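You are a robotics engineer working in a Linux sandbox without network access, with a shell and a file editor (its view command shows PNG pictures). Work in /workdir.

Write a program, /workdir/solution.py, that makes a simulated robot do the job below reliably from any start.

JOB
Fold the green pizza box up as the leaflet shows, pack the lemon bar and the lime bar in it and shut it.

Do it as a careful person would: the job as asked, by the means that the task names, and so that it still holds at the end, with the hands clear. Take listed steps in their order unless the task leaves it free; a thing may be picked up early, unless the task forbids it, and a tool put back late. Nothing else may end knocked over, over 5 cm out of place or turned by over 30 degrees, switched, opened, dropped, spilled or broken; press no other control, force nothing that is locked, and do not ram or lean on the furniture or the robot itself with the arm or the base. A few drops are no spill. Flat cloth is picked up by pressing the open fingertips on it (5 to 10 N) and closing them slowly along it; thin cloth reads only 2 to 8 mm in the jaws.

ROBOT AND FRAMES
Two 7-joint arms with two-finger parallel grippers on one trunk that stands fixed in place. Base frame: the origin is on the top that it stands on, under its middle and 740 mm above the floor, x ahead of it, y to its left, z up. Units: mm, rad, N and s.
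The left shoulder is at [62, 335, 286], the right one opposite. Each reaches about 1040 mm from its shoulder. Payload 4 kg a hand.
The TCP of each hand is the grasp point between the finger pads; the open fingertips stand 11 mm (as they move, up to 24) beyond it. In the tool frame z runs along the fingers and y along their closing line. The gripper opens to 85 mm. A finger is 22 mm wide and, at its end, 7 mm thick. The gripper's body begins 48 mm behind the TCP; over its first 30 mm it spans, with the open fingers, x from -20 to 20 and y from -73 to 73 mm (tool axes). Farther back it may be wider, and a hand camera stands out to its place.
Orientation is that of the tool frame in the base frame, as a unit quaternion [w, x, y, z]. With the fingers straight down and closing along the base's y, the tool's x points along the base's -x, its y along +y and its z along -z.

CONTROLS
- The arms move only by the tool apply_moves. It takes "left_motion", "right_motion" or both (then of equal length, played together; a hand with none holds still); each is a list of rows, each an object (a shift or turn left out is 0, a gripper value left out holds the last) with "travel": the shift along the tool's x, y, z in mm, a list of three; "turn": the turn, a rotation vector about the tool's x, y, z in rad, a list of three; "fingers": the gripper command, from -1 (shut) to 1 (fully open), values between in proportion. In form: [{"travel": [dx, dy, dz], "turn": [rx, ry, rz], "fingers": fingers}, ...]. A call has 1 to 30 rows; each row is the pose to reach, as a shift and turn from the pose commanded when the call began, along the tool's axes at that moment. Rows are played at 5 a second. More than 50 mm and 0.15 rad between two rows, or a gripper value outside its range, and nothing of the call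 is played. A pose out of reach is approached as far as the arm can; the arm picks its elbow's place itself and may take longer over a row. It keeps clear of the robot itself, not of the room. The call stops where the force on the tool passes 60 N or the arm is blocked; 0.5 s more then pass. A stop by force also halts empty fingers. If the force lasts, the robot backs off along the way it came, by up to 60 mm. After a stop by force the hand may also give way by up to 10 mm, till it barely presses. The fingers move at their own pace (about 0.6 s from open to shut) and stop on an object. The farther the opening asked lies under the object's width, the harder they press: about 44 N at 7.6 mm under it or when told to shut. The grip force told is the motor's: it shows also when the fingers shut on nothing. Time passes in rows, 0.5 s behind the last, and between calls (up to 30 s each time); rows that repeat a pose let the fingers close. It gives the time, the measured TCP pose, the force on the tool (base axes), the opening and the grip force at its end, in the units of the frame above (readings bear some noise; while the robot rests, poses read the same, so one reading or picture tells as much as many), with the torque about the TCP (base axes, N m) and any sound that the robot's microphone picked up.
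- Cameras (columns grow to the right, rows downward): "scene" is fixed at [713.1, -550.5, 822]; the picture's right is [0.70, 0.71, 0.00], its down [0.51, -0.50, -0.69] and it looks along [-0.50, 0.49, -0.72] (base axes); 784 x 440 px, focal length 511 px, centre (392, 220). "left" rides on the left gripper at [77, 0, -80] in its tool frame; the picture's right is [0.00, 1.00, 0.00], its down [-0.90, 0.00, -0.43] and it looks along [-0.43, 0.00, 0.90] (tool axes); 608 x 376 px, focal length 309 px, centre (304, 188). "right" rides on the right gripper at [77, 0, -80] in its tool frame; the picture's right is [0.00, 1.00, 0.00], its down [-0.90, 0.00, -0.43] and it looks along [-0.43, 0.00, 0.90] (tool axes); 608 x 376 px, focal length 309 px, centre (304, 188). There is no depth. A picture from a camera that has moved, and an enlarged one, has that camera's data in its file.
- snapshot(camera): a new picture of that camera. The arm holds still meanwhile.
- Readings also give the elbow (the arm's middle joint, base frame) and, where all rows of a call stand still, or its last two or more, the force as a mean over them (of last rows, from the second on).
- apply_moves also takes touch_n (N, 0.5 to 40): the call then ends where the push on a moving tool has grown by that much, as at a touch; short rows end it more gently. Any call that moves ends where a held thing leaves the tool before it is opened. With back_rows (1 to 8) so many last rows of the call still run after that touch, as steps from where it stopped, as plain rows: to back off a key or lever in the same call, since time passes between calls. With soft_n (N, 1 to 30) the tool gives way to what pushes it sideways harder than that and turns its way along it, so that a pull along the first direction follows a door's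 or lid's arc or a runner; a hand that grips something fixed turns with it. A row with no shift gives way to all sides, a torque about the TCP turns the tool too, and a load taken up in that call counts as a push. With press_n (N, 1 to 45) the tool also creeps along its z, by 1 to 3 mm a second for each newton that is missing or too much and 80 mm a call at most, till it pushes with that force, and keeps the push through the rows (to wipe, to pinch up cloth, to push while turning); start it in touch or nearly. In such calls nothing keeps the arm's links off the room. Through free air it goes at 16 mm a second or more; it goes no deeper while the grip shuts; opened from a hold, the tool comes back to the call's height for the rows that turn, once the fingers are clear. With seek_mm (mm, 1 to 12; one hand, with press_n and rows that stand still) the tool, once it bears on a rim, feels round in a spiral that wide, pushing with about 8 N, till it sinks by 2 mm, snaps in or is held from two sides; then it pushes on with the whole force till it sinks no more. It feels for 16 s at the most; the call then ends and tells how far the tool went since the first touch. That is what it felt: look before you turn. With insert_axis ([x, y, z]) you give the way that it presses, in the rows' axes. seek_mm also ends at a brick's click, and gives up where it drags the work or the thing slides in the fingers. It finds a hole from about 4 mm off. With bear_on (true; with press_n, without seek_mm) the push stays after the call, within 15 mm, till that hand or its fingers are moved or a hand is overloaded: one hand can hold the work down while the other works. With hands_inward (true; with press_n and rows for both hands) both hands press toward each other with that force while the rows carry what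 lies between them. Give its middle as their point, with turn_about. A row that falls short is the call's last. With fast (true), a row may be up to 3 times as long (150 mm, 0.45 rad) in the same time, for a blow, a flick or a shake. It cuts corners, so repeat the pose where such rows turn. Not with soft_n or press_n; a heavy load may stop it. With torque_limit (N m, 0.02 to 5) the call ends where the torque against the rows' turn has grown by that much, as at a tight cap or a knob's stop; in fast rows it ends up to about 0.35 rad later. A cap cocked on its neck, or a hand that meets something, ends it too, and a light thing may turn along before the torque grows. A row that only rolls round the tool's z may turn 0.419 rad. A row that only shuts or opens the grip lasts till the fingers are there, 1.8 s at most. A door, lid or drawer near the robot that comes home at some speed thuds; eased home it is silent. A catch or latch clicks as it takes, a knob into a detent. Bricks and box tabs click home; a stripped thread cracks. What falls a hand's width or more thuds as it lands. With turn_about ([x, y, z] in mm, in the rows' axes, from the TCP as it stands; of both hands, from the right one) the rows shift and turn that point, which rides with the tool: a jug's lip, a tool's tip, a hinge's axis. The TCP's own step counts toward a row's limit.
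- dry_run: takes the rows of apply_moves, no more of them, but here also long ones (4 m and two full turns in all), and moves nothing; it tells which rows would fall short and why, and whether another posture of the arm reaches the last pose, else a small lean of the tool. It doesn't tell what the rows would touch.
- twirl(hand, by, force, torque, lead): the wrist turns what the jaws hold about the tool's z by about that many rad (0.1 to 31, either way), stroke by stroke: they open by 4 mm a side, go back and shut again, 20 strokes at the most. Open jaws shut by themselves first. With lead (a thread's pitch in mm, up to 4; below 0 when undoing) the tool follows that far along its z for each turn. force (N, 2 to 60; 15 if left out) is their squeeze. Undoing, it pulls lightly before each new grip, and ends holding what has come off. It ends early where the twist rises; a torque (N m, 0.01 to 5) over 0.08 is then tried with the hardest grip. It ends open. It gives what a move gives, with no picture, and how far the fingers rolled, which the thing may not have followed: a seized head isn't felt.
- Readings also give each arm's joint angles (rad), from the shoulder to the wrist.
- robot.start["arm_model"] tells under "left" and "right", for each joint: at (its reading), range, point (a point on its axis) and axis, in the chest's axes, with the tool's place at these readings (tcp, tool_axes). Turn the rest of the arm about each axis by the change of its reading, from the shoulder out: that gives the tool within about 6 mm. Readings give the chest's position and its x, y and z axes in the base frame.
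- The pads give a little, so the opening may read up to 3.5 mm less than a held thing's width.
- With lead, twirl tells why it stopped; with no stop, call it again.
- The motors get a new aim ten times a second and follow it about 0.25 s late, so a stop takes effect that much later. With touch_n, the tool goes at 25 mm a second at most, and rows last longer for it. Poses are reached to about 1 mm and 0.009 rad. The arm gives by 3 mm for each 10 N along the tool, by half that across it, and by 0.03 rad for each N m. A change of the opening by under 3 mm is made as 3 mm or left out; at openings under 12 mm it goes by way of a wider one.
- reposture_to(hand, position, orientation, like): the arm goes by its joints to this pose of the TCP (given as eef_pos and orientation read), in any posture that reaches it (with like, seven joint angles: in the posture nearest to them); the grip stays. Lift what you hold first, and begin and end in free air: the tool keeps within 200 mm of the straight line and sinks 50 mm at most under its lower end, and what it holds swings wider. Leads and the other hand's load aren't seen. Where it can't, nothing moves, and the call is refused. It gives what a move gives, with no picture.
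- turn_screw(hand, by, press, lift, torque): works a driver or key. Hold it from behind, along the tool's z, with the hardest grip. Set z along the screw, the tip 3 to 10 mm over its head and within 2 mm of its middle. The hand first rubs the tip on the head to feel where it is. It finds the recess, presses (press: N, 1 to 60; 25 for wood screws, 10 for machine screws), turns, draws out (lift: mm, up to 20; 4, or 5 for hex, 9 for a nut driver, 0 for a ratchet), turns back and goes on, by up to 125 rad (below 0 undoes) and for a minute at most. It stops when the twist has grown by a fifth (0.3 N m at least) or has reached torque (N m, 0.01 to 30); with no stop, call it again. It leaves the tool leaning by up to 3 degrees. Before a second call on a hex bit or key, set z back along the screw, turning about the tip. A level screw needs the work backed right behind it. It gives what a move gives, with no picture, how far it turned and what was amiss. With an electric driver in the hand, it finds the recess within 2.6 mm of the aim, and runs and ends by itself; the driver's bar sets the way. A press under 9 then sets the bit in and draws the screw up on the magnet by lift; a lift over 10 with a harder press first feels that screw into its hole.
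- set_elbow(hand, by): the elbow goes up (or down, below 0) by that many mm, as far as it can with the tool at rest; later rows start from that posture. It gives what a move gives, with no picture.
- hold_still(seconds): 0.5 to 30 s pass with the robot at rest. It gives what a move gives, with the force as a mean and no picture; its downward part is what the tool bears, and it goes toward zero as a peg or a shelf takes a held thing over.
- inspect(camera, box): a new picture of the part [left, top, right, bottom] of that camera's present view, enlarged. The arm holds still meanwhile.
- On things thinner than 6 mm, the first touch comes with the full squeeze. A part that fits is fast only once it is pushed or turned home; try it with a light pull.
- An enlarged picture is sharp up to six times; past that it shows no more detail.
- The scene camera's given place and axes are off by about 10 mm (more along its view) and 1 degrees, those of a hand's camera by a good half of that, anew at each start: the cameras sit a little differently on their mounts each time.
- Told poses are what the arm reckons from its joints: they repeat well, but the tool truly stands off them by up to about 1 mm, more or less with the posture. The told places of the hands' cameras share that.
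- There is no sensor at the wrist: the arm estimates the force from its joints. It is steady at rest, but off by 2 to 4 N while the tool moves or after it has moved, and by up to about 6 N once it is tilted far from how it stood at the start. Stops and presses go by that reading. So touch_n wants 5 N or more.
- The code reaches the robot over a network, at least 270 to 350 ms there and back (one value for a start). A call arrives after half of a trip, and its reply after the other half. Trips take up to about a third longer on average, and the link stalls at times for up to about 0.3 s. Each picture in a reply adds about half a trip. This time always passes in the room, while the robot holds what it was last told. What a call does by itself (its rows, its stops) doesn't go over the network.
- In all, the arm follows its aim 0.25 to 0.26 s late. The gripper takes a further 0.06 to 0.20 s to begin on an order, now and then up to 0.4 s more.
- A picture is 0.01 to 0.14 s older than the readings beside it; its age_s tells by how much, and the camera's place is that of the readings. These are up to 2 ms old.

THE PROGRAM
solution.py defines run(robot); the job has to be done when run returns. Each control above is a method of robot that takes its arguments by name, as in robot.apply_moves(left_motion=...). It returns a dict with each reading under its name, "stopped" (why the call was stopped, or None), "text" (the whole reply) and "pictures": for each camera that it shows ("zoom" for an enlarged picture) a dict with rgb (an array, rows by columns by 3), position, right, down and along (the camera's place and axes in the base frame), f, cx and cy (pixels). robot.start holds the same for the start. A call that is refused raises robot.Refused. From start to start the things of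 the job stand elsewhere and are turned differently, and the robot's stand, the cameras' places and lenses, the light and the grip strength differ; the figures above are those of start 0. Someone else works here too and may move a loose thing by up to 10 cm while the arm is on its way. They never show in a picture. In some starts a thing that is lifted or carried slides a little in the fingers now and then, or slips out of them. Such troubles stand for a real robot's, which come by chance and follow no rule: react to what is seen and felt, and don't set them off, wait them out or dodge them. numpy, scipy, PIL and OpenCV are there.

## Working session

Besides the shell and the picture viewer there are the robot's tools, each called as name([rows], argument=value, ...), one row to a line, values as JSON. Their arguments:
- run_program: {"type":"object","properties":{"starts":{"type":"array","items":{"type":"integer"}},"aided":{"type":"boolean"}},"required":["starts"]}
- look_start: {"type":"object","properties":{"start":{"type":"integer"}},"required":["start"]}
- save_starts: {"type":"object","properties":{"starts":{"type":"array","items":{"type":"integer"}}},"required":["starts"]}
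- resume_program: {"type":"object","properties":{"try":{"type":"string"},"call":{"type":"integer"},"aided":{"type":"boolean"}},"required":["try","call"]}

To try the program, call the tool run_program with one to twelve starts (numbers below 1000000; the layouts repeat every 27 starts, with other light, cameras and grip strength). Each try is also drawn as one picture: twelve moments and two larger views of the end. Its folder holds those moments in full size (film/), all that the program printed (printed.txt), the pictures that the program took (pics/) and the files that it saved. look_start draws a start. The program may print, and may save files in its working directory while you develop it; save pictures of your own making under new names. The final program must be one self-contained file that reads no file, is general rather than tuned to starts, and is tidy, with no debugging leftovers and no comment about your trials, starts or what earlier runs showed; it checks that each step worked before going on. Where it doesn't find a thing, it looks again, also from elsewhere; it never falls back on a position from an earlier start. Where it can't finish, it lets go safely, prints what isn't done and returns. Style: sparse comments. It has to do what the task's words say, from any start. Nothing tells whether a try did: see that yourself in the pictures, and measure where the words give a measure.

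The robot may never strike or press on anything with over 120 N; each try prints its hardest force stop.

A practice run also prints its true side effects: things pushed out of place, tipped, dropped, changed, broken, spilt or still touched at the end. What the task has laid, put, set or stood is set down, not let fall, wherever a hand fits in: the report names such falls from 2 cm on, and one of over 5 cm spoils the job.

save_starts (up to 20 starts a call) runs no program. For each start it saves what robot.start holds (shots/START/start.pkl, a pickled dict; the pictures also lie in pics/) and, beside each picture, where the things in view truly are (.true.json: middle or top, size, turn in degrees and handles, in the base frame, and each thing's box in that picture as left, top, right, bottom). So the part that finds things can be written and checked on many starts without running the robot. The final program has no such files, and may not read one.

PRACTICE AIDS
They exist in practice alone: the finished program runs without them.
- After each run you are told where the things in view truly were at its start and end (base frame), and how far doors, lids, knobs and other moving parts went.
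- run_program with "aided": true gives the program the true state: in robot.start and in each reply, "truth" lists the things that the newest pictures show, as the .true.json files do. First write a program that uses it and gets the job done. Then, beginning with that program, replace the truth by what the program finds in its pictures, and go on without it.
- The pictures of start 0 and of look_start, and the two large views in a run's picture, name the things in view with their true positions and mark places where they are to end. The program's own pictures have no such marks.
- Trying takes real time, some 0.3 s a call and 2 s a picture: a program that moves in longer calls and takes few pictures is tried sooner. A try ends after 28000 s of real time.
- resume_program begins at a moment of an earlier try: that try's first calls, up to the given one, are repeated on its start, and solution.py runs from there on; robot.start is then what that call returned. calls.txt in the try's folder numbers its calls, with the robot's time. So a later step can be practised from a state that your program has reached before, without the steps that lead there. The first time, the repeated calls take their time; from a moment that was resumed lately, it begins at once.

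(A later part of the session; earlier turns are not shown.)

```bash
cd /workdir && cat src/d_jobs.py
```

```text
# ---------------------------------------------------------------- the steps of the job, in the box frame

HOVER = 144.0
SIDES, WINGS = ([(kind, sx) for sx in (-1, 1)] for kind in ("side", "wing"))
EARS = [("ear", sx, sy) for sx in (-1, 1) for sy in (-1, 1)]
SIDES_UP = {**dict.fromkeys(SIDES, 92), **dict.fromkeys(EARS, -35)}
EARS_IN = {**dict.fromkeys(SIDES, 89), **dict.fromkeys(EARS, 90)}
TRAY = {**EARS_IN, "front": 90, "rim": 81, "inner": 98}
LID_READY = {**TRAY, **dict.fromkeys(WINGS, 61), "flap": 100}
OPEN_BOX = {**LID_READY, "back": 40}
SHUT_BOX = {**LID_READY, **dict.fromkeys(WINGS, 88), "back": 90, "lid": 90}
FRONT_FOOT = [(-45, -END_Y, 0), (45, -END_Y, 0)]
HINGES = {name: (-60 if name in EARS else 0, 125) for name in PANELS if name != "floor"}


class Way(NamedTuple):
    """A manner in which one hand can play its part: key poses from hovering on, what the step makes its rows from,
    the line along which it pushes or holds, and the points that have to lie on the table."""
    poses: list
    at: object
    cost: float
    line: float = 0.0
    footing: list = None


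def over(pose):
    return pose.raised(max(HOVER - pose.p[2], 50))


def toward(heading, length):
    return length * np.array([cos(heading), sin(heading)])


def stances(leans):
    """Tool orientations that lean about one of their own axes only, so that the pads bear on a face or an edge."""
    for heading in range(0, 360, 45):
        yield tool(heading), 0.0
        for lean, way in itertools.product(leans, range(0, 360, 90)):
            yield tool(heading, toward(heading + way, lean)), (lean / 20) ** 2


def holders(places, angles, leans=(10, 18)):
    """Ways to press the card onto the table at one of the places (x, y, cost, line)."""
    walls = cKDTree(box_points(angles, 6))
    for (x, y, cost, line), (R, strain) in itertools.product(places, stances(leans)):
        q = tip_at(x, y, CARD, R)
        centres, radii = balls_of([q])
        if (walls.query(centres[0, 4:])[0] - radii[4:]).min() > 3:
            yield Way([over(q), q], q, cost + 0.6 * strain, line, [(x, y, 0)])


class Step:
    """parts: the ways for each hand; shapes: the box as it passes; result: the angles that it should leave;
    relapses: those that it may leave instead; watch: the hinges to look at afterwards, with the ranges to search."""
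    result, relapses, watch, seen_from_afar = {}, (), {}, False

    def done(self, angles):
        return True

    def falls_back(self, angles):
        """Whether the stage before has to be done again when this step has failed."""
        return False


class Fold(Step):
    """Lifts a panel by its edge and bends it well past upright, since the crease springs back."""

    def __init__(self, panel, hinge, length, before, bend, least, lines, holds):
        self.name, self.panel, self.hinge, self.length, self.bend, self.least = "folding up a " + (panel if panel == "flap" else panel[0]), panel, hinge, length, bend, least
        self.ears = [ear for ear in EARS if panel == ("side", ear[1])]
        self.shapes = [{**before, panel: a, **dict.fromkeys(self.ears, b)} for a, b in ((20, 0), (55, 0), (90, -40))]
        self.result = {panel: least + 6, **dict.fromkeys(self.ears, -35)}
        self.watch = {panel: (0, 112), **dict.fromkeys(self.ears, (-60, 5))}
        places = [(*place([u, v, 0], hinge)[:2], abs(v) / 120, v) for u, v in holds]
        self.parts = [list(self.workers(lines)), list(holders(places, {**before, **dict.fromkeys(SIDES, 92)}))]

    def workers(self, lines):
        for v, heading, lean in itertools.product(lines, (0, 180), (0, -10, 10, -19, 19)):
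            def at(u, z, v=v, heading=heading, lean=lean):
                R = tool(heading, (np.clip((z - 10 - u) / 3, 0, 10) * (z > 10), lean))
                return Pose([u, v, z + 6.5 * abs(sin(lean))] - R @ [-11 * cos(heading), 0, tip_reach(0)], R).placed(self.hinge)
            poses = [over(at(self.length + 5, 0)), at(self.length + 5, 0), at(self.length - 18, 3), at(*self.arc(80)), at(*self.arc(self.bend))]
            yield Way(poses, at, abs(v) / 150 + abs(lean / 12) ** 3, v, [place([self.length - 22, v, 0], self.hinge)])

    def arc(self, a):
        r = self.length - 9
        return r * cos(a) + 1.5 * sin(a), max(4, 1.5 + r * sin(a) - 1.5 * cos(a))

    def perform(self, angles, attempt, hand, holder):
        at, length, now = hand.at, self.length, angles.get(self.panel, 0)
        holder.hold(38)
        if now < 45:
            table = hand.feel_table(lambda z: at(length - 18, z)) - 0.4 * attempt
            hand.go(15, at(length - 18, 8), at(length + 5, 8), at(length + 5, table))
            depth = hand.push(lambda d: at(length - d, table), 15 + 1.5 * attempt)
            r = length - depth
            hand.go(12, *[at(r * cos(a), r * sin(a) + table) for a in (10, 20, 30)], at(length + 5, 22), at(length + 5, table))
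            stroke, bend = [at(r, table), at(r - 1, 6), at(r - 4, 12), at(r - 9, 19)], self.bend
        else:
            hand.go(30, at(length + 5, 27))
            stroke, bend = [], self.bend + (6 if now > 0.8 * self.least else 0)
        hand.go(8, *stroke, *[at(*self.arc(a)) for a in np.linspace(42, bend, 11)])
        hand.arms.wait(5)
        hand.go(20, *[at(*self.arc(a)) for a in np.arange(bend - 25, 60, -25)], at(length - 5, 0.8 * length))

    def done(self, angles):
        return angles.get(self.panel, 0) >= self.least


class Ear(Step):
    """Sweeps an ear inward with the closed fingers, then sets its side upright again."""

    def __init__(self, panel):
        self.name, self.panel, (_, self.sx, self.sy) = "turning an ear in", panel, panel
        self.shapes, self.result, self.watch = [SIDES_UP, EARS_IN], {panel: 90, ("side", self.sx): 89}, {panel: (-60, 125)}
        places = [(-42 * self.sx, 0, 0, 0), (0, -45 * self.sy, 0, 0), (0, 200 if self.sy < 0 else -125, 0.2, 0)]
        self.parts = [list(self.workers()), list(holders(places, EARS_IN, (12,)))]

    def workers(self):
        mirror = np.array([self.sx, self.sy])
        for R, strain in stances((12,)):
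            tip, root = (np.array([[x, y, z] for x in (-11, 11) for y in (-half, half)]) @ R[:2].T * mirror for half, z in ((6.5, 0), (14, -34)))
            overhang = [(tip @ toward(a, 1)).min() - (root @ toward(a, 1)).min() for a in (15, 30, 45, 60)]

            def touch(point, normal, z, R=R, tip=tip, root=root):
                pads = np.r_[tip, tip + 0.85 * root.mean(0)]
                return tip_at(*mirror * (point + normal * (CARD / 2 - (pads @ normal).min())), z, R)

            def at(a, touch=touch):
                return touch([81, 78] + toward(a + 90, np.interp(a, [-40, 0], [36, 46])), toward(a, 1), np.interp(a, [-10, 60], [15, 25]))

            def push(u, z, touch=touch):
                return touch([SIDE_X + u, 45], toward(0, 1), z)
            poses = [over(at(-62)), at(-62), at(45), at(156), push(18, 63)]
            yield Way(poses, (at, push), strain + np.mean(np.maximum(overhang, 0)) / 3)

    def perform(self, angles, attempt, hand, holder):
        (at, push), now = hand.at, angles.get(self.panel, 0)
        holder.hold(32)
        start, bend = min(now - 27, 45), 155 + (7 if now > 70 else 0)
        hand.go(30, over(at(start)), at(start))
        hand.go(12, *[at(a) for a in np.linspace(start, bend, 14)])
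        hand.arms.wait(3)
        hand.go(18, *[at(a) for a in (135, 115, 95, 75, 55)])
        hand.go(25, at(55).raised(45), push(18, 63), push(18, 33))
        hand.go(10, push(-1, 33), push(-1, 33), push(-1, 33), push(18, 33))

    def done(self, angles):
        return angles.get(self.panel, 0) >= 84


class LiftFront(Step):
    """Takes the whole front flap off the table by friction on its side edge."""
    name, result, watch = "lifting the front wall", {"front": 20}, {"front": (0, 60)}
    shapes = [{**EARS_IN, "front": a} for a in (12, 50)]

    def __init__(self):
        ways = []
        for sx, heading, lean in itertools.product((-1, 1), (0, 180), (0, -8, 8, -14, 14)):
            def at(d, a, z=0.0, sx=sx, R=tool(heading, (0, lean)), edge=-11 * cos(heading)):
                return tip_at(71.6 + d, -END_Y - 92 * cos(a), z + 92 * sin(a), R, edge).mirrored(sx)
            ways.append(Way([over(at(8, 0)), at(8, 0), at(-18, 0), at(-6, 50)], at, (lean / 16) ** 2, 0, [(50 * sx, -170, 0)]))
        self.parts = [ways, list(holders([(0, -10, 0, 0), (0, 30, 0.3, 0)], EARS_IN))]

    def perform(self, angles, attempt, hand, holder):
        at = hand.at
        holder.hold(38)
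        table = hand.feel_table(lambda z: at(-18, 0, z)) - 0.4 * attempt
        depth = 5 + 1.5 * attempt
        hand.go(12, at(-18, 0, 7), at(5, 0, 7), at(5, 0, table))
        hand.go(6, at(1 - depth, 0, table))
        hand.go(11, *[at(-depth, a) for a in (10, 20, 35, 50)])
        hand.arms.wait(1.5)
        hand.go(20, at(8, 50))

    def done(self, angles):
        return angles.get("front", 0) >= 13


class Roll(Step):
    """Stands the front wall up, wipes its rim over and draws the inner wall down against the ears."""
    name, watch = "rolling the front wall over", {"front": (0, 0)}
    relapses = [dict(zip(("front", "rim", "inner"), curl)) for curl in ((51, 46, 60), (41, 46, 60), (30, 46, 60), (52, 35, 10), (50, 2, 2))]
    result, shapes = {"front": 90, "rim": 75, "inner": 104}, [{**EARS_IN, "front": a} for a in (20, 55)]
    TILT = 5
    ERECT = [(108 * cos(a), 80 * sin(a)) for a in (18, 35, 45, 55, 65, 75, 85)] + [(1.5, 80)]
    WIPE = [(-1.5 * cos(a) - 28 * sin(a), 52.5 + 28 * cos(a) - 1.5 * sin(a)) for a in range(15, 76, 15)] + [(-56, 64)]
    BEND = (-32, 55.5), (-22, 49), (-15, 44), (-9, 39), (-4, 34)
    REBEND = (-12, 52), (-20, 45), (-22, 40), (-15, 38), (-9, 36), (-4, 33)
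    SEAT = (-3, 28), (-3, 17), (6, 21), (6, 25), (6, 25), (6, 25), (6, 13)

    def __init__(self):
        ways = []
        for x, heading, lean in itertools.product((-20, 20), (270, 90), (0, -8, 8)):
            def push(u, z, x=x, R=tool(heading, (lean, 0)), edge=11 * sin(heading)):
                return tip_at(x, -END_Y - u, z, R, edge)

            def pull(u, z, x=x, heading=heading, lean=lean):
                return tip_at(x, -END_Y - u, z - 22 * sin(self.TILT), tool(heading, (lean, self.TILT)), -11 * sin(heading))
            poses = [over(push(115, 0)), push(115, 15), push(0, 80), pull(-38, 45), pull(3, 28)]
            ways.append(Way(poses, (push, pull), (lean / 10) ** 2, 0, FRONT_FOOT))
        self.parts = [ways, list(holders([(x, y, 0, 0) for x in (-30, 30) for y in (58, 170)], EARS_IN))]

    def perform(self, angles, attempt, hand, holder):
        push, pull = hand.at
        holder.hold(35)
        if angles.get("inner", 0) > 40:
            # Sprung back: the finger presses just behind the rim and takes the wall along by friction.
            arc = [(90, angles["front"]), (51, angles["front"]), (51.5, 62), (53, 74), (54, 84), (55, 92)]
            above, *course = [push(r * cos(a + 12), 1.5 + r * sin(a + 12)) for r, a in arc]
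            hand.go(30, over(above), above)
            hand.go(4, *course, push(-26, 55.5), *[pull(u, z) for u, z in self.REBEND])
        else:
            hand.go(30, push(115, 15))
            hand.go(10, *[push(u, z) for u, z in self.ERECT])
            hand.go(6, *[push(u, z) for u, z in self.WIPE])
            hand.go(4, *[pull(u, z) for u, z in self.BEND])
        hand.go(4, *[pull(u, z) for u, z in self.SEAT])
        hand.arms.wait(3)
        hand.go(10, pull(-20, 20), pull(-38, 48))

    def done(self, angles):
        return angles["front"] > 80

    def falls_back(self, angles):
        return angles["front"] < 12


class Lock(Step):
    """Presses on the rim till both tabs have clicked into their slots."""
    name, result, shapes = "locking the front wall", {name: TRAY[name] for name in Roll.result}, [TRAY]
    relapses = Roll.relapses[:3]

    def __init__(self):
        presses = [(lambda x, z, R=R: tip_at(x, 5 - END_Y, z, R), strain) for R, strain in stances((10,)) if abs(R[1, 2]) < 0.01]
        self.parts = [[Way([over(at(0, 50)), at(-40, 50), at(40, 50)], at, strain, 0, FRONT_FOOT) for at, strain in presses]]
        self.clicks = self.rounds = 0

    def perform(self, angles, attempt, hand):
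        for x in (0, -40, 40):
            hand.go(30, hand.at(x, 64))
            for z in range(52, 36, -3):
                self.clicks = hand.arms.heard.count("click")
                if self.clicks > 1 or hand.force()[2] > 30:
                    break
                hand.go(4, hand.at(x, z))
            hand.go(12, hand.at(x, 64))
            if self.clicks > 1:
                break
        self.rounds += 1

    def done(self, angles):
        return self.clicks > 1 or self.clicks > 0 and self.rounds > 1

    def falls_back(self, angles):
        return self.rounds > 0


@functools.cache
def pinches(wall):
    """Ways to hold a standing wall between the pads."""
    hinge = (0, 3.5 - END_Y, -90) if wall == "front" else (SIDE_X * wall[1], 0, 90 - 90 * wall[1])
    ways = []
    for v, heading, lean in itertools.product((-42, 0, 42), (90, 270), (0, -10, 10, -20, 20)):
        q = Pose(np.array([0, v, 43.0]), tool(heading, (0, lean)), 30).placed(hinge)
        ways.append(Way([over(q), q], q, abs(v) / 200 + (lean / 22) ** 2))
    return ways


class RaiseBack(Step):
    """One hand tips the tray so that the other gets behind the lid's end and swings lid and back wall up."""
    name, result, watch = "raising the back wall", {"back": 40}, {"back": (0, 70)}
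    seen_from_afar = True
    shapes = [{**LID_READY, "back": a} for a in (8, 30, 60, 90)]

    def __init__(self):
        ways = []
        for x, heading, lean in itertools.product((-20, 20), (90, 270), (0, -8, 8, -16, 16)):
            def at(u, z, x=x, R=tool(heading, (lean, 12)), edge=-11 * sin(heading)):
                return Pose(np.array([x, END_Y + u, z]) - R @ [edge, 0, tip_reach(0) - 14], R)
            ways.append(Way([over(at(225, 43)), at(225, 43), at(*self.arc(50)), at(*self.arc(95))], at, (lean / 20) ** 2))
        self.parts = [ways, pinches("front")]

    @staticmethod
    def arc(a):
        return 202 * cos(a) + 1.5 * sin(a), 1.5 + 202 * sin(a)

    def perform(self, angles, attempt, hand, holder):
        at, grip, foot = hand.at, holder.at.opened(2), np.array([0, -83, 0])
        tipped = lambda a: Pose(foot + turn([a, 0, 0]) @ (grip.p - foot), turn([a, 0, 0]) @ grip.R, 2)
        holder.pinch()
        hand.go(30, at(225, 43))
        holder.go(5, *map(tipped, (3, 6, 9)))
        hand.go(6, at(198.5 - 1.5 * attempt, 43))
        holder.go(5, *map(tipped, (6, 3, 0)))
        hand.go(20, *[at(*self.arc(a)) for a in (18, 25, 35, 45, 55, 65, 75, 85, 95)])
        hand.arms.wait(5)
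        hand.go(20, *[at(*self.arc(a)) for a in range(80, 29, -10)], at(215, 100))

    def done(self, angles):
        return angles.get("back", 0) > 25


def bar_grip(lean):
    """A way to hold a bar by its long sides, in its own frame."""
    q = tip_at(-11 * sin(lean), 0, 5 - 2 * abs(sin(lean)), tool(0, (lean, 0)), w=46).opened(66)
    return Way([over(q), q], q, (lean / 22) ** 2)


def grip_strain(things, pose, spots):
    centres, radii = balls_of([pose])
    gap = things.query(place_all(centres[0], spots), distance_upper_bound=80)[0] - radii
    return strain(gap[:, 4:].min(1), 10) + strain(gap[:, :4].min(1) + 6, 6)


BAR_GRIPS = [bar_grip(lean) for lean in (0, -10, 10, -20, 20, -32, 32, -45)]


class Pack(Step):
    """Sets a bar down in the tray; ways has each grip twice, half a turn apart."""
    name, shapes = "packing the bars", [OPEN_BOX]

    def __init__(self, y):
        self.slot, box = np.array([0, y, 0.0]), cKDTree(box_points(OPEN_BOX, 8))

        def placed(way, turned):
            poses = [q.opened(54).raised(CARD).placed((0, y, turned)) for q in way.poses]
            return way._replace(poses=poses, cost=way.cost + grip_strain(box, poses[1], np.zeros((1, 3)))[0] / 2)
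        self.ways = [[placed(way, turned) for turned in (0, 180)] for way in BAR_GRIPS]
        self.parts = [sum(self.ways, [])]

    def spot(self, box):
        return np.r_[place(self.slot, box)[:2], box[2]]

    def holds(self, box, bar):
        corners = unplace(place(bar_points(200), bar), box) - self.slot
        return (abs(corners[:, :2]) < [SIDE_X, BAR[1] / 2 + 16]).all()


def lid_point(back, lid, along, inward):
    """y and z of a point given along the lid from its hinge and inward from its plane."""
    return np.array([END_Y, CARD / 2]) + toward(back, WALL) + toward(back + lid, along) + toward(back + lid + 90, inward)


class LowerLid(Step):
    """Both hands squeeze the wings inward and carry the lid by them till they stick between the sides."""
    name, watch = "bringing the lid down", {"back": (30, 100), "lid": (0, 92)}
    result, seen_from_afar = {"back": 88, "lid": 60, **dict.fromkeys(WINGS, 88)}, True
    shapes = [{**LID_READY, "back": a, "lid": b} for a, b in ((40, 0), (70, 0), (90, 40))]
    COURSE = ((50, 0, 0), (60, 0, 0), (70, 0, 0), (80, 5, 0), (88, 10, 0), (90, 20, 0), (90, 28, 5), (90, 36, 10), (90, 44, 12),
              (90, 52, 12), (90, 60, 12), (90, 68, 12), (90, 76, 12))

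    def __init__(self):
        self.parts = [list(self.squeezers(sx)) for sx in (-1, 1)]

    def squeezers(self, sx):
        for heading, out, lean in itertools.product((0, 180), (12, 4), (0, -10, 10)):
            def at(x, back, lid, ahead=0, R=tool(heading, (out, lean)), edge=-11 * cos(heading)):
                y, z = lid_point(back, lid, 122, 24)
                return Pose(np.array([x, y - ahead, z]) - R @ [edge, 0, tip_reach(0)], R).mirrored(sx)
            poses = [at(110, 40, 0).raised(55), at(110, 40, 0), at(66, 40, 0), at(66, 90, 20), at(66, 90, 76, 12), at(95, 90, 76, 12)]
            yield Way(poses, at, (lean / 12) ** 2 + (12 - out) / 12)

    def perform(self, angles, attempt, *hands):
        def both(step, *course):
            hands[0].together(hands[1], step, *([hand.at(*point) for point in course] for hand in hands))

        back, lid = angles["back"], angles.get("lid", 0)
        both(30, (110, back, lid))
        both(8, (66, back, lid))
        both(11, *[(66, *point) for point in self.COURSE if point[0] + point[1] > back + lid + 4])
        hands[0].arms.wait(5)
        both(8, (95, *self.COURSE[-1]))

    def done(self, angles):
        return angles.get("back", 0) + angles.get("lid", 0) > 135


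class PressLid(Step):
    """Presses the lid home with one finger."""
    name, watch, shapes = "shutting the lid", {"lid": (20, 95)}, [SHUT_BOX]
    result, seen_from_afar = {name: SHUT_BOX[name] for name in ("back", "lid", *WINGS)}, True

    def __init__(self):
        ways = []
        for R, strain in stances((12,)):
            def at(a, R=R):
                y, z = lid_point(90, a, 122, -CARD / 2)
                return tip_at(0, y, z + 8 * cos(a), R)
            ways.append(Way([at(40).raised(20), at(60), at(92)], at, strain))
        self.parts = [ways]

    def perform(self, angles, attempt, hand):
        hand.touch(18, 8, *map(hand.at, (50, 62, 70, 76, 82, 87, 90, 92)))
        hand.arms.wait(5)
        hand.go(6, hand.pose().raised(12))

    def done(self, angles):
        return angles.get("back", 0) + angles.get("lid", 0) > 174

    def falls_back(self, angles):
        return angles.get("back", 0) + angles.get("lid", 0) < 135


SIDE_HOLDS = [(-121, -50), (-121, 0), (-121, 50), (-85, -62), (-85, 62)]


def stages():
    """The leaflet's order; the steps of one stage may come in any order."""
    return [
        [Fold(("side", sx), (SIDE_X * sx, 0, 90 - 90 * sx), WALL, {}, 165, 86, (-50, 0, 50), SIDE_HOLDS) for sx in (-1, 1)],
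        [Ear(ear) for ear in EARS],
        [LiftFront()], [Roll()], [Lock()],
        [Fold(("wing", sx), (LID_X * sx, 215, 90 - 90 * sx), FLAP, TRAY, 110, 52, sx * np.array([-20, 8, 35]), [(-112, v) for v in (-45, 0, 45)]) for sx in (-1, 1)],
        [Fold("flap", (0, FLAP_Y, 90), FLAP, {**LID_READY, "flap": 0}, 175, 96, (-35, 0, 35), [(-110, v) for v in (-35, 0, 35)])],
        [RaiseBack()], [Pack(44)], [Pack(-19)], [LowerLid()], [PressLid()],
    ]
```

```bash
cd /workdir && cat t_aid.py && cat src/e_plan.py
```

```text
# ---- dev patch: logs, saved views, truth
import pickle, time, traceback
OVERRIDE = False
LOG, SHOTS = [], []
NAMES = {'left side': ('side', -1), 'right side': ('side', 1), 'back wall': 'back', 'front wall': 'front', 'wall top': 'rim', 'inner wall': 'inner', 'lid': 'lid', 'lid flap': 'flap',
         'left lid wing': ('wing', -1), 'right lid wing': ('wing', 1), 'left back ear': ('ear', -1, 1), 'right back ear': ('ear', 1, 1), 'left front ear': ('ear', -1, -1), 'right front ear': ('ear', 1, -1)}
TRUTH = dict(angles={}, bars={}, spot=None, tilt={})
def short(k): return k if isinstance(k, str) else k[0][0] + ''.join('-+'[v > 0] for v in k[1:])
def label(st): return type(st).__name__ + (' ' + short(st.panel) if hasattr(st, 'panel') else '')
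def I(v): return ' '.join(str(int(round(x))) for x in v)
def absorb(r):
    old = dict(TRUTH['angles']), TRUTH['spot'], dict(TRUTH['bars']); o = []
    for t in r.get('truth') or []:
        n = t['name']
        if n == 'green pizza box': TRUTH['spot'] = np.r_[t['centre'][:2], wrap(t['yaw'] - 90) + 90]; TRUTH['tilt']['box'] = t.get('tilt')
        elif n[16:] in NAMES and 'now' in t: TRUTH['angles'][NAMES[n[16:]]] = t['now']
        elif n.endswith(' bar') and n[:-4] in BARS: TRUTH['bars'][n[:-4]] = np.r_[t['centre'][:2], wrap(t['yaw'] - 90, 180)]; TRUTH['tilt'][n] = (t.get('tilt'), t['centre'][2])
    o += [f'{short(k)}={v:.0f}' for k, v in TRUTH['angles'].items() if abs(v - old[0].get(k, 0)) > 0.9]
    if TRUTH['spot'] is not None and (old[1] is None or moved(old[1], TRUTH['spot']) > 0.9): o.append(f"box({I(TRUTH['spot'])})")
    o += [f"{k}({I(v)}){TRUTH['tilt'][k + ' bar']}" for k, v in TRUTH['bars'].items() if k not in old[2] or moved(old[2][k], v) > 1.5]
    return ' '.join(o)
class Spy:
    def __init__(s, robot): s.r, s.start, s.Refused, s.n = robot, robot.start, robot.Refused, 0; absorb(robot.start)
    def __getattr__(s, name):
        def call(**k):
            r = getattr(s.r, name)(**k); s.n += 1; t = absorb(r)
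            if name == 'dry_run': LOG.append('  #dry ' + r['text'][:300].replace('\n', ' ')); return r
            o = f"  #{s.n} {r.get('time', 0):.0f}s {name[:5]}"
            if name != 'snapshot':
                for h in HANDS:
                    m = k.get(h + '_motion')
                    o += f" |{h[0]}" + (f"*{len(m)} p({I(r[h + '_eef_pos'])}) w{r[h + '_gripper_width']:.0f}/{r[h + '_gripper_force']:.0f}" if m else '') + f" F({I(r[h + '_contact_force'])})"
                o += ' ' + ' '.join(l[:150] for l in r['text'].split('\n') if l and not l.startswith(('time', 'left_', 'right_', 'chest', 'pictures', 'left joints', 'right joints', 'stops so')))
            if name != 'snapshot' or t: LOG.append(o + (' T: ' + t if t else ''))
            return r
        return call
def spy_on(cls, name, f):
    g = getattr(cls, name)
    def h(self, *a, **k):
        LOG.append(f(self, *a, **k)); flush(); return g(self, *a, **k)
    setattr(cls, name, h)
def flush():
    open('log.txt', 'w').write('\n'.join(LOG) + '\n'); pickle.dump(SHOTS, open('shots.pkl', 'wb'))
def wayinfo(w):
    q = w.poses[1]; hd, ln = stance(q.R); return f'({I(q.p)}) h{hd:.0f} l({I(ln)})'
spy_on(Job, 'do', lambda s, st, roles: f"DO {label(st)} try{s.tries[st]} box({I(s.spot)}) " + ' '.join(f'{h}:{wayinfo(w)}' for h, w in roles.items()))
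spy_on(Job, 'drag', lambda s, h, w, sp: f'DRAG {h} {wayinfo(w)} ({I(sp[0])})->({I(sp[-1])}) n{len(sp)}')
spy_on(Job, 'carry', lambda s, n, h, i, k, g, f: f'CARRY {n} {h} {i}/{k} ({I(s.bars[n])})->({I(g())})')
spy_on(Job, 'recover', lambda s, t: f'TROUBLE {t} @' + '<'.join(f.name for f in traceback.extract_tb(t.__traceback__)[::-1][:5]))
spy_on(Job, 'stand_back', lambda s, p, e: f'STANDBACK {e} {s.sought}')
_shoot = Job.shoot
def shoot(self, hands=HANDS):
    V = _shoot(self, hands)
    SHOTS.append(dict(call=self.arms.robot.n, last={k: v for k, v in self.arms.last.items() if k not in ('pictures', 'truth')}, told=[(v.told, v.f, v.centre) for v in V],
                      mounts=self.mounts.errors.copy(), trust=self.mounts.trust.copy(), spot=self.spot, angles=dict(self.angles), bars=dict(self.bars), by=traceback.extract_stack()[-2].name,
                      step=getattr(self, 'watching', None), truth=pickle.loads(pickle.dumps(TRUTH))))
    return V
Job.shoot = shoot
_make_out = Job.make_out
def make_out(self, views):
    ok = _make_out(self, views)
    if ok: pickle.dump(dict(height=self.room.height, table=self.room.table, spot=self.spot, bars=self.bars), open('room.pkl', 'wb')); LOG.append(f'ROOM box({I(self.spot)}) ' + ' '.join(f'{k}({I(v)})' for k, v in self.bars.items()) + f' table({I(self.room.table.ravel())})')
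    return ok
Job.make_out = make_out
_fit, FITS = fit_box, []
def fit_box(*a, **k):
    f = _fit(*a, **k); FITS.append(f); del FITS[:-1]; return f
_study = study
def study(*a):
    f = _study(*a); LOG.append(f'  ~ ({I(f.spot)}) sh{f.share:.2f} d{f.doubt:.1f} ' + ' '.join(f'{short(k)}={f.angles[k]:.0f}±{f.blur[k]:.0f}' for k in a[-1])); return f
_confirm = Job.confirm_box
def confirm(self):
    try: _confirm(self)
    finally: f = FITS[-1]; LOG.append(f'  ~ confirm {np.round(f.spot - self.spot, 1)} sh{f.share:.2f} d{f.doubt:.1f}')
Job.confirm_box = confirm
_look = Job.look
def look(self, step=Step()):
    self.watching = label(step) if type(step) is not Step else None
    _look(self, step)
    o = 'SEE ' + (label(step) + ' ' + ' '.join(f'{short(k)}={self.angles.get(k, 0):.0f}' for k in step.watch) if self.watching else '')
    if TRUTH['spot'] is not None:
        o += f" err({np.round(self.spot - TRUTH['spot'], 1)}) " + ' '.join(f'{short(k)}:{self.angles.get(k, 0) - v:+.0f}' for k, v in TRUTH['angles'].items() if abs(self.angles.get(k, 0) - v) > 6)
    LOG.append(o if self.watching else '  ' + o); self.watching = None
Job.look = look
_run = run
def run(robot):
    t = time.time()
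    try: _run(Spy(robot))
    except Exception: LOG.append(traceback.format_exc()); print(traceback.format_exc(limit=-2)[-300:])
    finally: LOG.append(f'END real {time.time() - t:.0f}s'); flush()


# ---------------------------------------------------------------- planning: where the box has to lie, and which hand does what

def strain(margin, easy):
    return np.where(margin < 0, np.inf, 1.5 * np.clip(1 - margin / easy, 0, 1) ** 2)


def body(hand, p, R, w):
    """Balls of the hand and its arm, their radii, the slack of the joints and the roll of the last."""
    shape = hand_balls(w)
    elbow, wrist, roll, slack = arm_shape(hand, p, R)
    arm, radii = arm_balls(hand, elbow, wrist)
    return np.concatenate([p[..., None, :] + shape[:, :3] @ R.swapaxes(-1, -2), arm], -2), np.r_[shape[:, 3], radii], slack, roll


def box_gap(room, shapes, spots):
    """Room round the box at each spot; below zero also where it would hang too far over the table's edge."""
    points = np.unique(np.round(np.vstack([box_points(shape, 30, filled=False) for shape in shapes])), axis=0)
    gap = room.support(spots) - 60
    for flat in (True, False):
        chosen, at = points[(points[:, 2] < 4) == flat], np.flatnonzero(gap > -20)
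        if len(chosen):
            gap[at] = np.minimum(gap[at], room.gap(place_all(chosen, spots[at]), flat).min(1, initial=99) - 5)
    return gap


def placed_all(way, spots):
    p, R = np.array([q.p for q in way.poses]), np.array([q.R for q in way.poses])
    return place_all(p, spots), yaw(spots[:, 2])[:, None] @ R


def way_cost(room, hand, way, spots):
    p, R = placed_all(way, spots)
    _, _, roll, slack = arm_shape(hand, p, R)
    cost = way.cost + room.shunned[hand, id(way.at)] + strain(np.where(np.ptp(roll, axis=1) < 180, slack.min(1), -1), 35)
    if way.footing:
        cost += strain(room.support(place_all(np.array(way.footing, float), spots)).min(1) - 14, 20)
    at = np.flatnonzero(cost < np.inf)
    balls, radii, _, _ = body(hand, p[at], R[at], max(q.w for q in way.poses))
    cost[at] += strain((room.gap(balls) - radii).min((1, 2)) - 4, 25)
    return cost


def arms_gap(roles, spots):
    """Room between the two arms, down to the barrels of the hands."""
    balls, radii = [], np.r_[[57] * 8, 45, 45]
    for (hand, way), k in zip(roles.items(), in_step(*roles.values())):
        p, R = placed_all(way, spots)
        barrel = np.stack([p - 215 * R[..., 2], p - 120 * R[..., 2]], -2)
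        balls.append(np.concatenate([arm_balls(hand, *arm_shape(hand, p, R)[:2])[0], barrel], -2)[:, k].astype(np.float32))
    return ball_gap(balls[0], radii, balls[1], radii).min(1)


def in_step(a, b):
    k = np.arange(max(len(a.poses), len(b.poses)))
    return np.minimum(k, len(a.poses) - 1), np.minimum(k, len(b.poses) - 1)


def pairings(step):
    """(cost, index, index) of the ways in which the two hands keep clear of each other."""
    if not hasattr(step, "pairs"):
        balls = [[balls_of(way.poses) for way in part] for part in step.parts]
        step.pairs = []
        for (i, a), (j, b) in itertools.product(*map(enumerate, step.parts)):
            if abs(a.line - b.line) < 120:
                k, m = in_step(a, b)
                gap = ball_gap(balls[0][i][0][k], balls[0][i][1], balls[1][j][0][m], balls[1][j][1]).min()
                if gap > 2:
                    step.pairs.append((float(strain(gap, 16)) + ((a.line - b.line) / 80) ** 2, i, j))
        step.pairs.sort(key=lambda pair: pair[0] + step.parts[0][pair[1]].cost + step.parts[1][pair[2]].cost)
    return step.pairs


def cast(room, step, spots):
    """The least cost of a step with the box at each spot, and the hands and ways that give it."""
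    total, roles = strain(box_gap(room, step.shapes, spots), 15), [None] * len(spots)
    at = np.flatnonzero(total < np.inf)
    best, chosen, options = np.full(len(at), np.inf), np.zeros(len(at), int), []
    cost_of = functools.cache(lambda hand, part, i: way_cost(room, hand, step.parts[part][i], spots[at]))
    pairs = pairings(step) if len(step.parts) > 1 else [(0, i, None) for i in range(len(step.parts[0]))]
    for (cost, i, j), hand in itertools.product(pairs if len(at) else [], HANDS):
        own, option = cost_of(hand, 0, i) + cost, {hand: step.parts[0][i]}
        if j is not None and (own < best).any():
            option[OTHER[hand]] = step.parts[1][j]
            own += cost_of(OTHER[hand], 1, j)
            near = np.flatnonzero(own < best)
            if len(near):
                own[near] += 2.5 * strain(arms_gap(option, spots[at[near]]), 55)
        if len(option) == len(step.parts):
            chosen[own < best], best = len(options), np.minimum(own, best)
            options.append(option)
    total[at] += best
    for s, k in zip(at[best < np.inf], chosen[best < np.inf]):
        roles[s] = options[k]
    return total, roles


def bar_gap(points, spot):
    local = unplace(points, spot)
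    return norm(np.maximum(abs(local) - BAR * [0.5, 0.5, 1], 0))


def shift_cost(a, b):
    d = a[..., None, :] - b
    return 3 + norm(d[..., :2]) / 120 + abs(wrap(d[..., 2])) / 30


class Plan:
    """The cost of every step at every station of a grid, and of all that is left from there on."""

    def __init__(self, room, spot, order):
        grid = np.mgrid[60:361:15, -330:331:22, -60:61:12].reshape(3, -1).T + np.array([0, 0, round(spot[2] / 180) * 180.0])
        grid = grid[box_gap(room, [SHUT_BOX], grid) > 0]
        casts = {step: cast(room, step, grid) for stage in order for step in stage}
        useful = np.min([cost for cost, _ in casts.values()], 0) < np.inf
        self.room, self.order, self.stations, self.ruled_out = room, order, grid[useful], []
        self.own = {step: cost[useful] for step, (cost, _) in casts.items()}
        self.roles = {step: list(itertools.compress(roles, useful)) for step, (_, roles) in casts.items()}

    def reckon(self, bars):
        """Bars that lie in a step's way add to its cost, for they have to be put aside."""
        self.known, self.cost = {}, {}
        for step, own in self.own.items():
            at = np.flatnonzero(own < np.inf)
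            self.cost[step] = own.copy()
            self.cost[step][at] += self.hindrance(step, self.stations[at], bars)

    def hindrance(self, step, spots, bars):
        points = place_all(box_points(step.shapes[0], 40, filled=False), spots)
        failures = sum(6.0 * (norm(spots - spot) < 45) for failed, spot in self.ruled_out if failed is step)
        return failures + sum(0.6 * (bar_gap(points, bar).min(1) < 25) for bar in bars)

    def rule_out(self, step, spot):
        self.ruled_out.append((step, spot))
        raise Trouble(step.name + " is not possible here")

    def pending(self, left):
        return next(([step for step in stage if step in left] for stage in self.order if left.intersection(stage)), [])

    def ahead(self, left):
        """Cost of the steps that are left, for each station where the next of them may be done."""
        if not left:
            return np.zeros(len(self.stations))
        if left not in self.known:
            self.known[left] = np.min([self.cost[step] + self.onward(left - {step}, self.stations) for step in self.pending(left)], 0)
        return self.known[left]

    def onward(self, left, spots):
        """The same with the box at any spot, from where it may be shifted first."""
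        if not left:
            return np.zeros(len(spots))
        ahead = self.ahead(left)
        good = np.argsort(ahead)[:250]
        nearest = cKDTree(self.stations / [15, 22, 12]).query(spots / [15, 22, 12], distance_upper_bound=0.9)[1]
        return np.minimum(np.r_[ahead, np.inf][nearest], (shift_cost(spots, self.stations[good]) + ahead[good]).min(1, initial=np.inf))

    def choices(self, left, spot, bars, movable):
        """(cost, step, station or None for here, roles) for what to do next, the best first."""
        found = []
        for step in self.pending(left):
            cost, roles = cast(self.room, step, spot[None])
            cost = cost + self.hindrance(step, spot[None], bars) + np.minimum(self.onward(left - {step}, spot[None]), 1e3)
            found.append((cost[0], step, None, roles[0]))
            if movable:
                cost = self.cost[step] + shift_cost(spot, self.stations) + np.minimum(self.onward(left - {step}, self.stations), 1e3)
                found += [(cost[k], step, self.stations[k], self.roles[step][k]) for k in np.argsort(cost)[:60]]
        return sorted((choice for choice in found if choice[0] < np.inf), key=first)
```

```bash
cd /workdir && ./mk.sh t_aid.py && cat mk.sh && cat runs/090_start113/calls.txt | tail -5
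```

```text
2126 solution.py
#!/bin/bash
cat src/[a-z]_*.py "$@" > solution.py; python3 -m py_compile solution.py && wc -l solution.py
327 729.4 s hold_still
328 730.8 s apply_moves
329 732.4 s apply_moves
330 732.8 s snapshot
331 733.2 s snapshot
```

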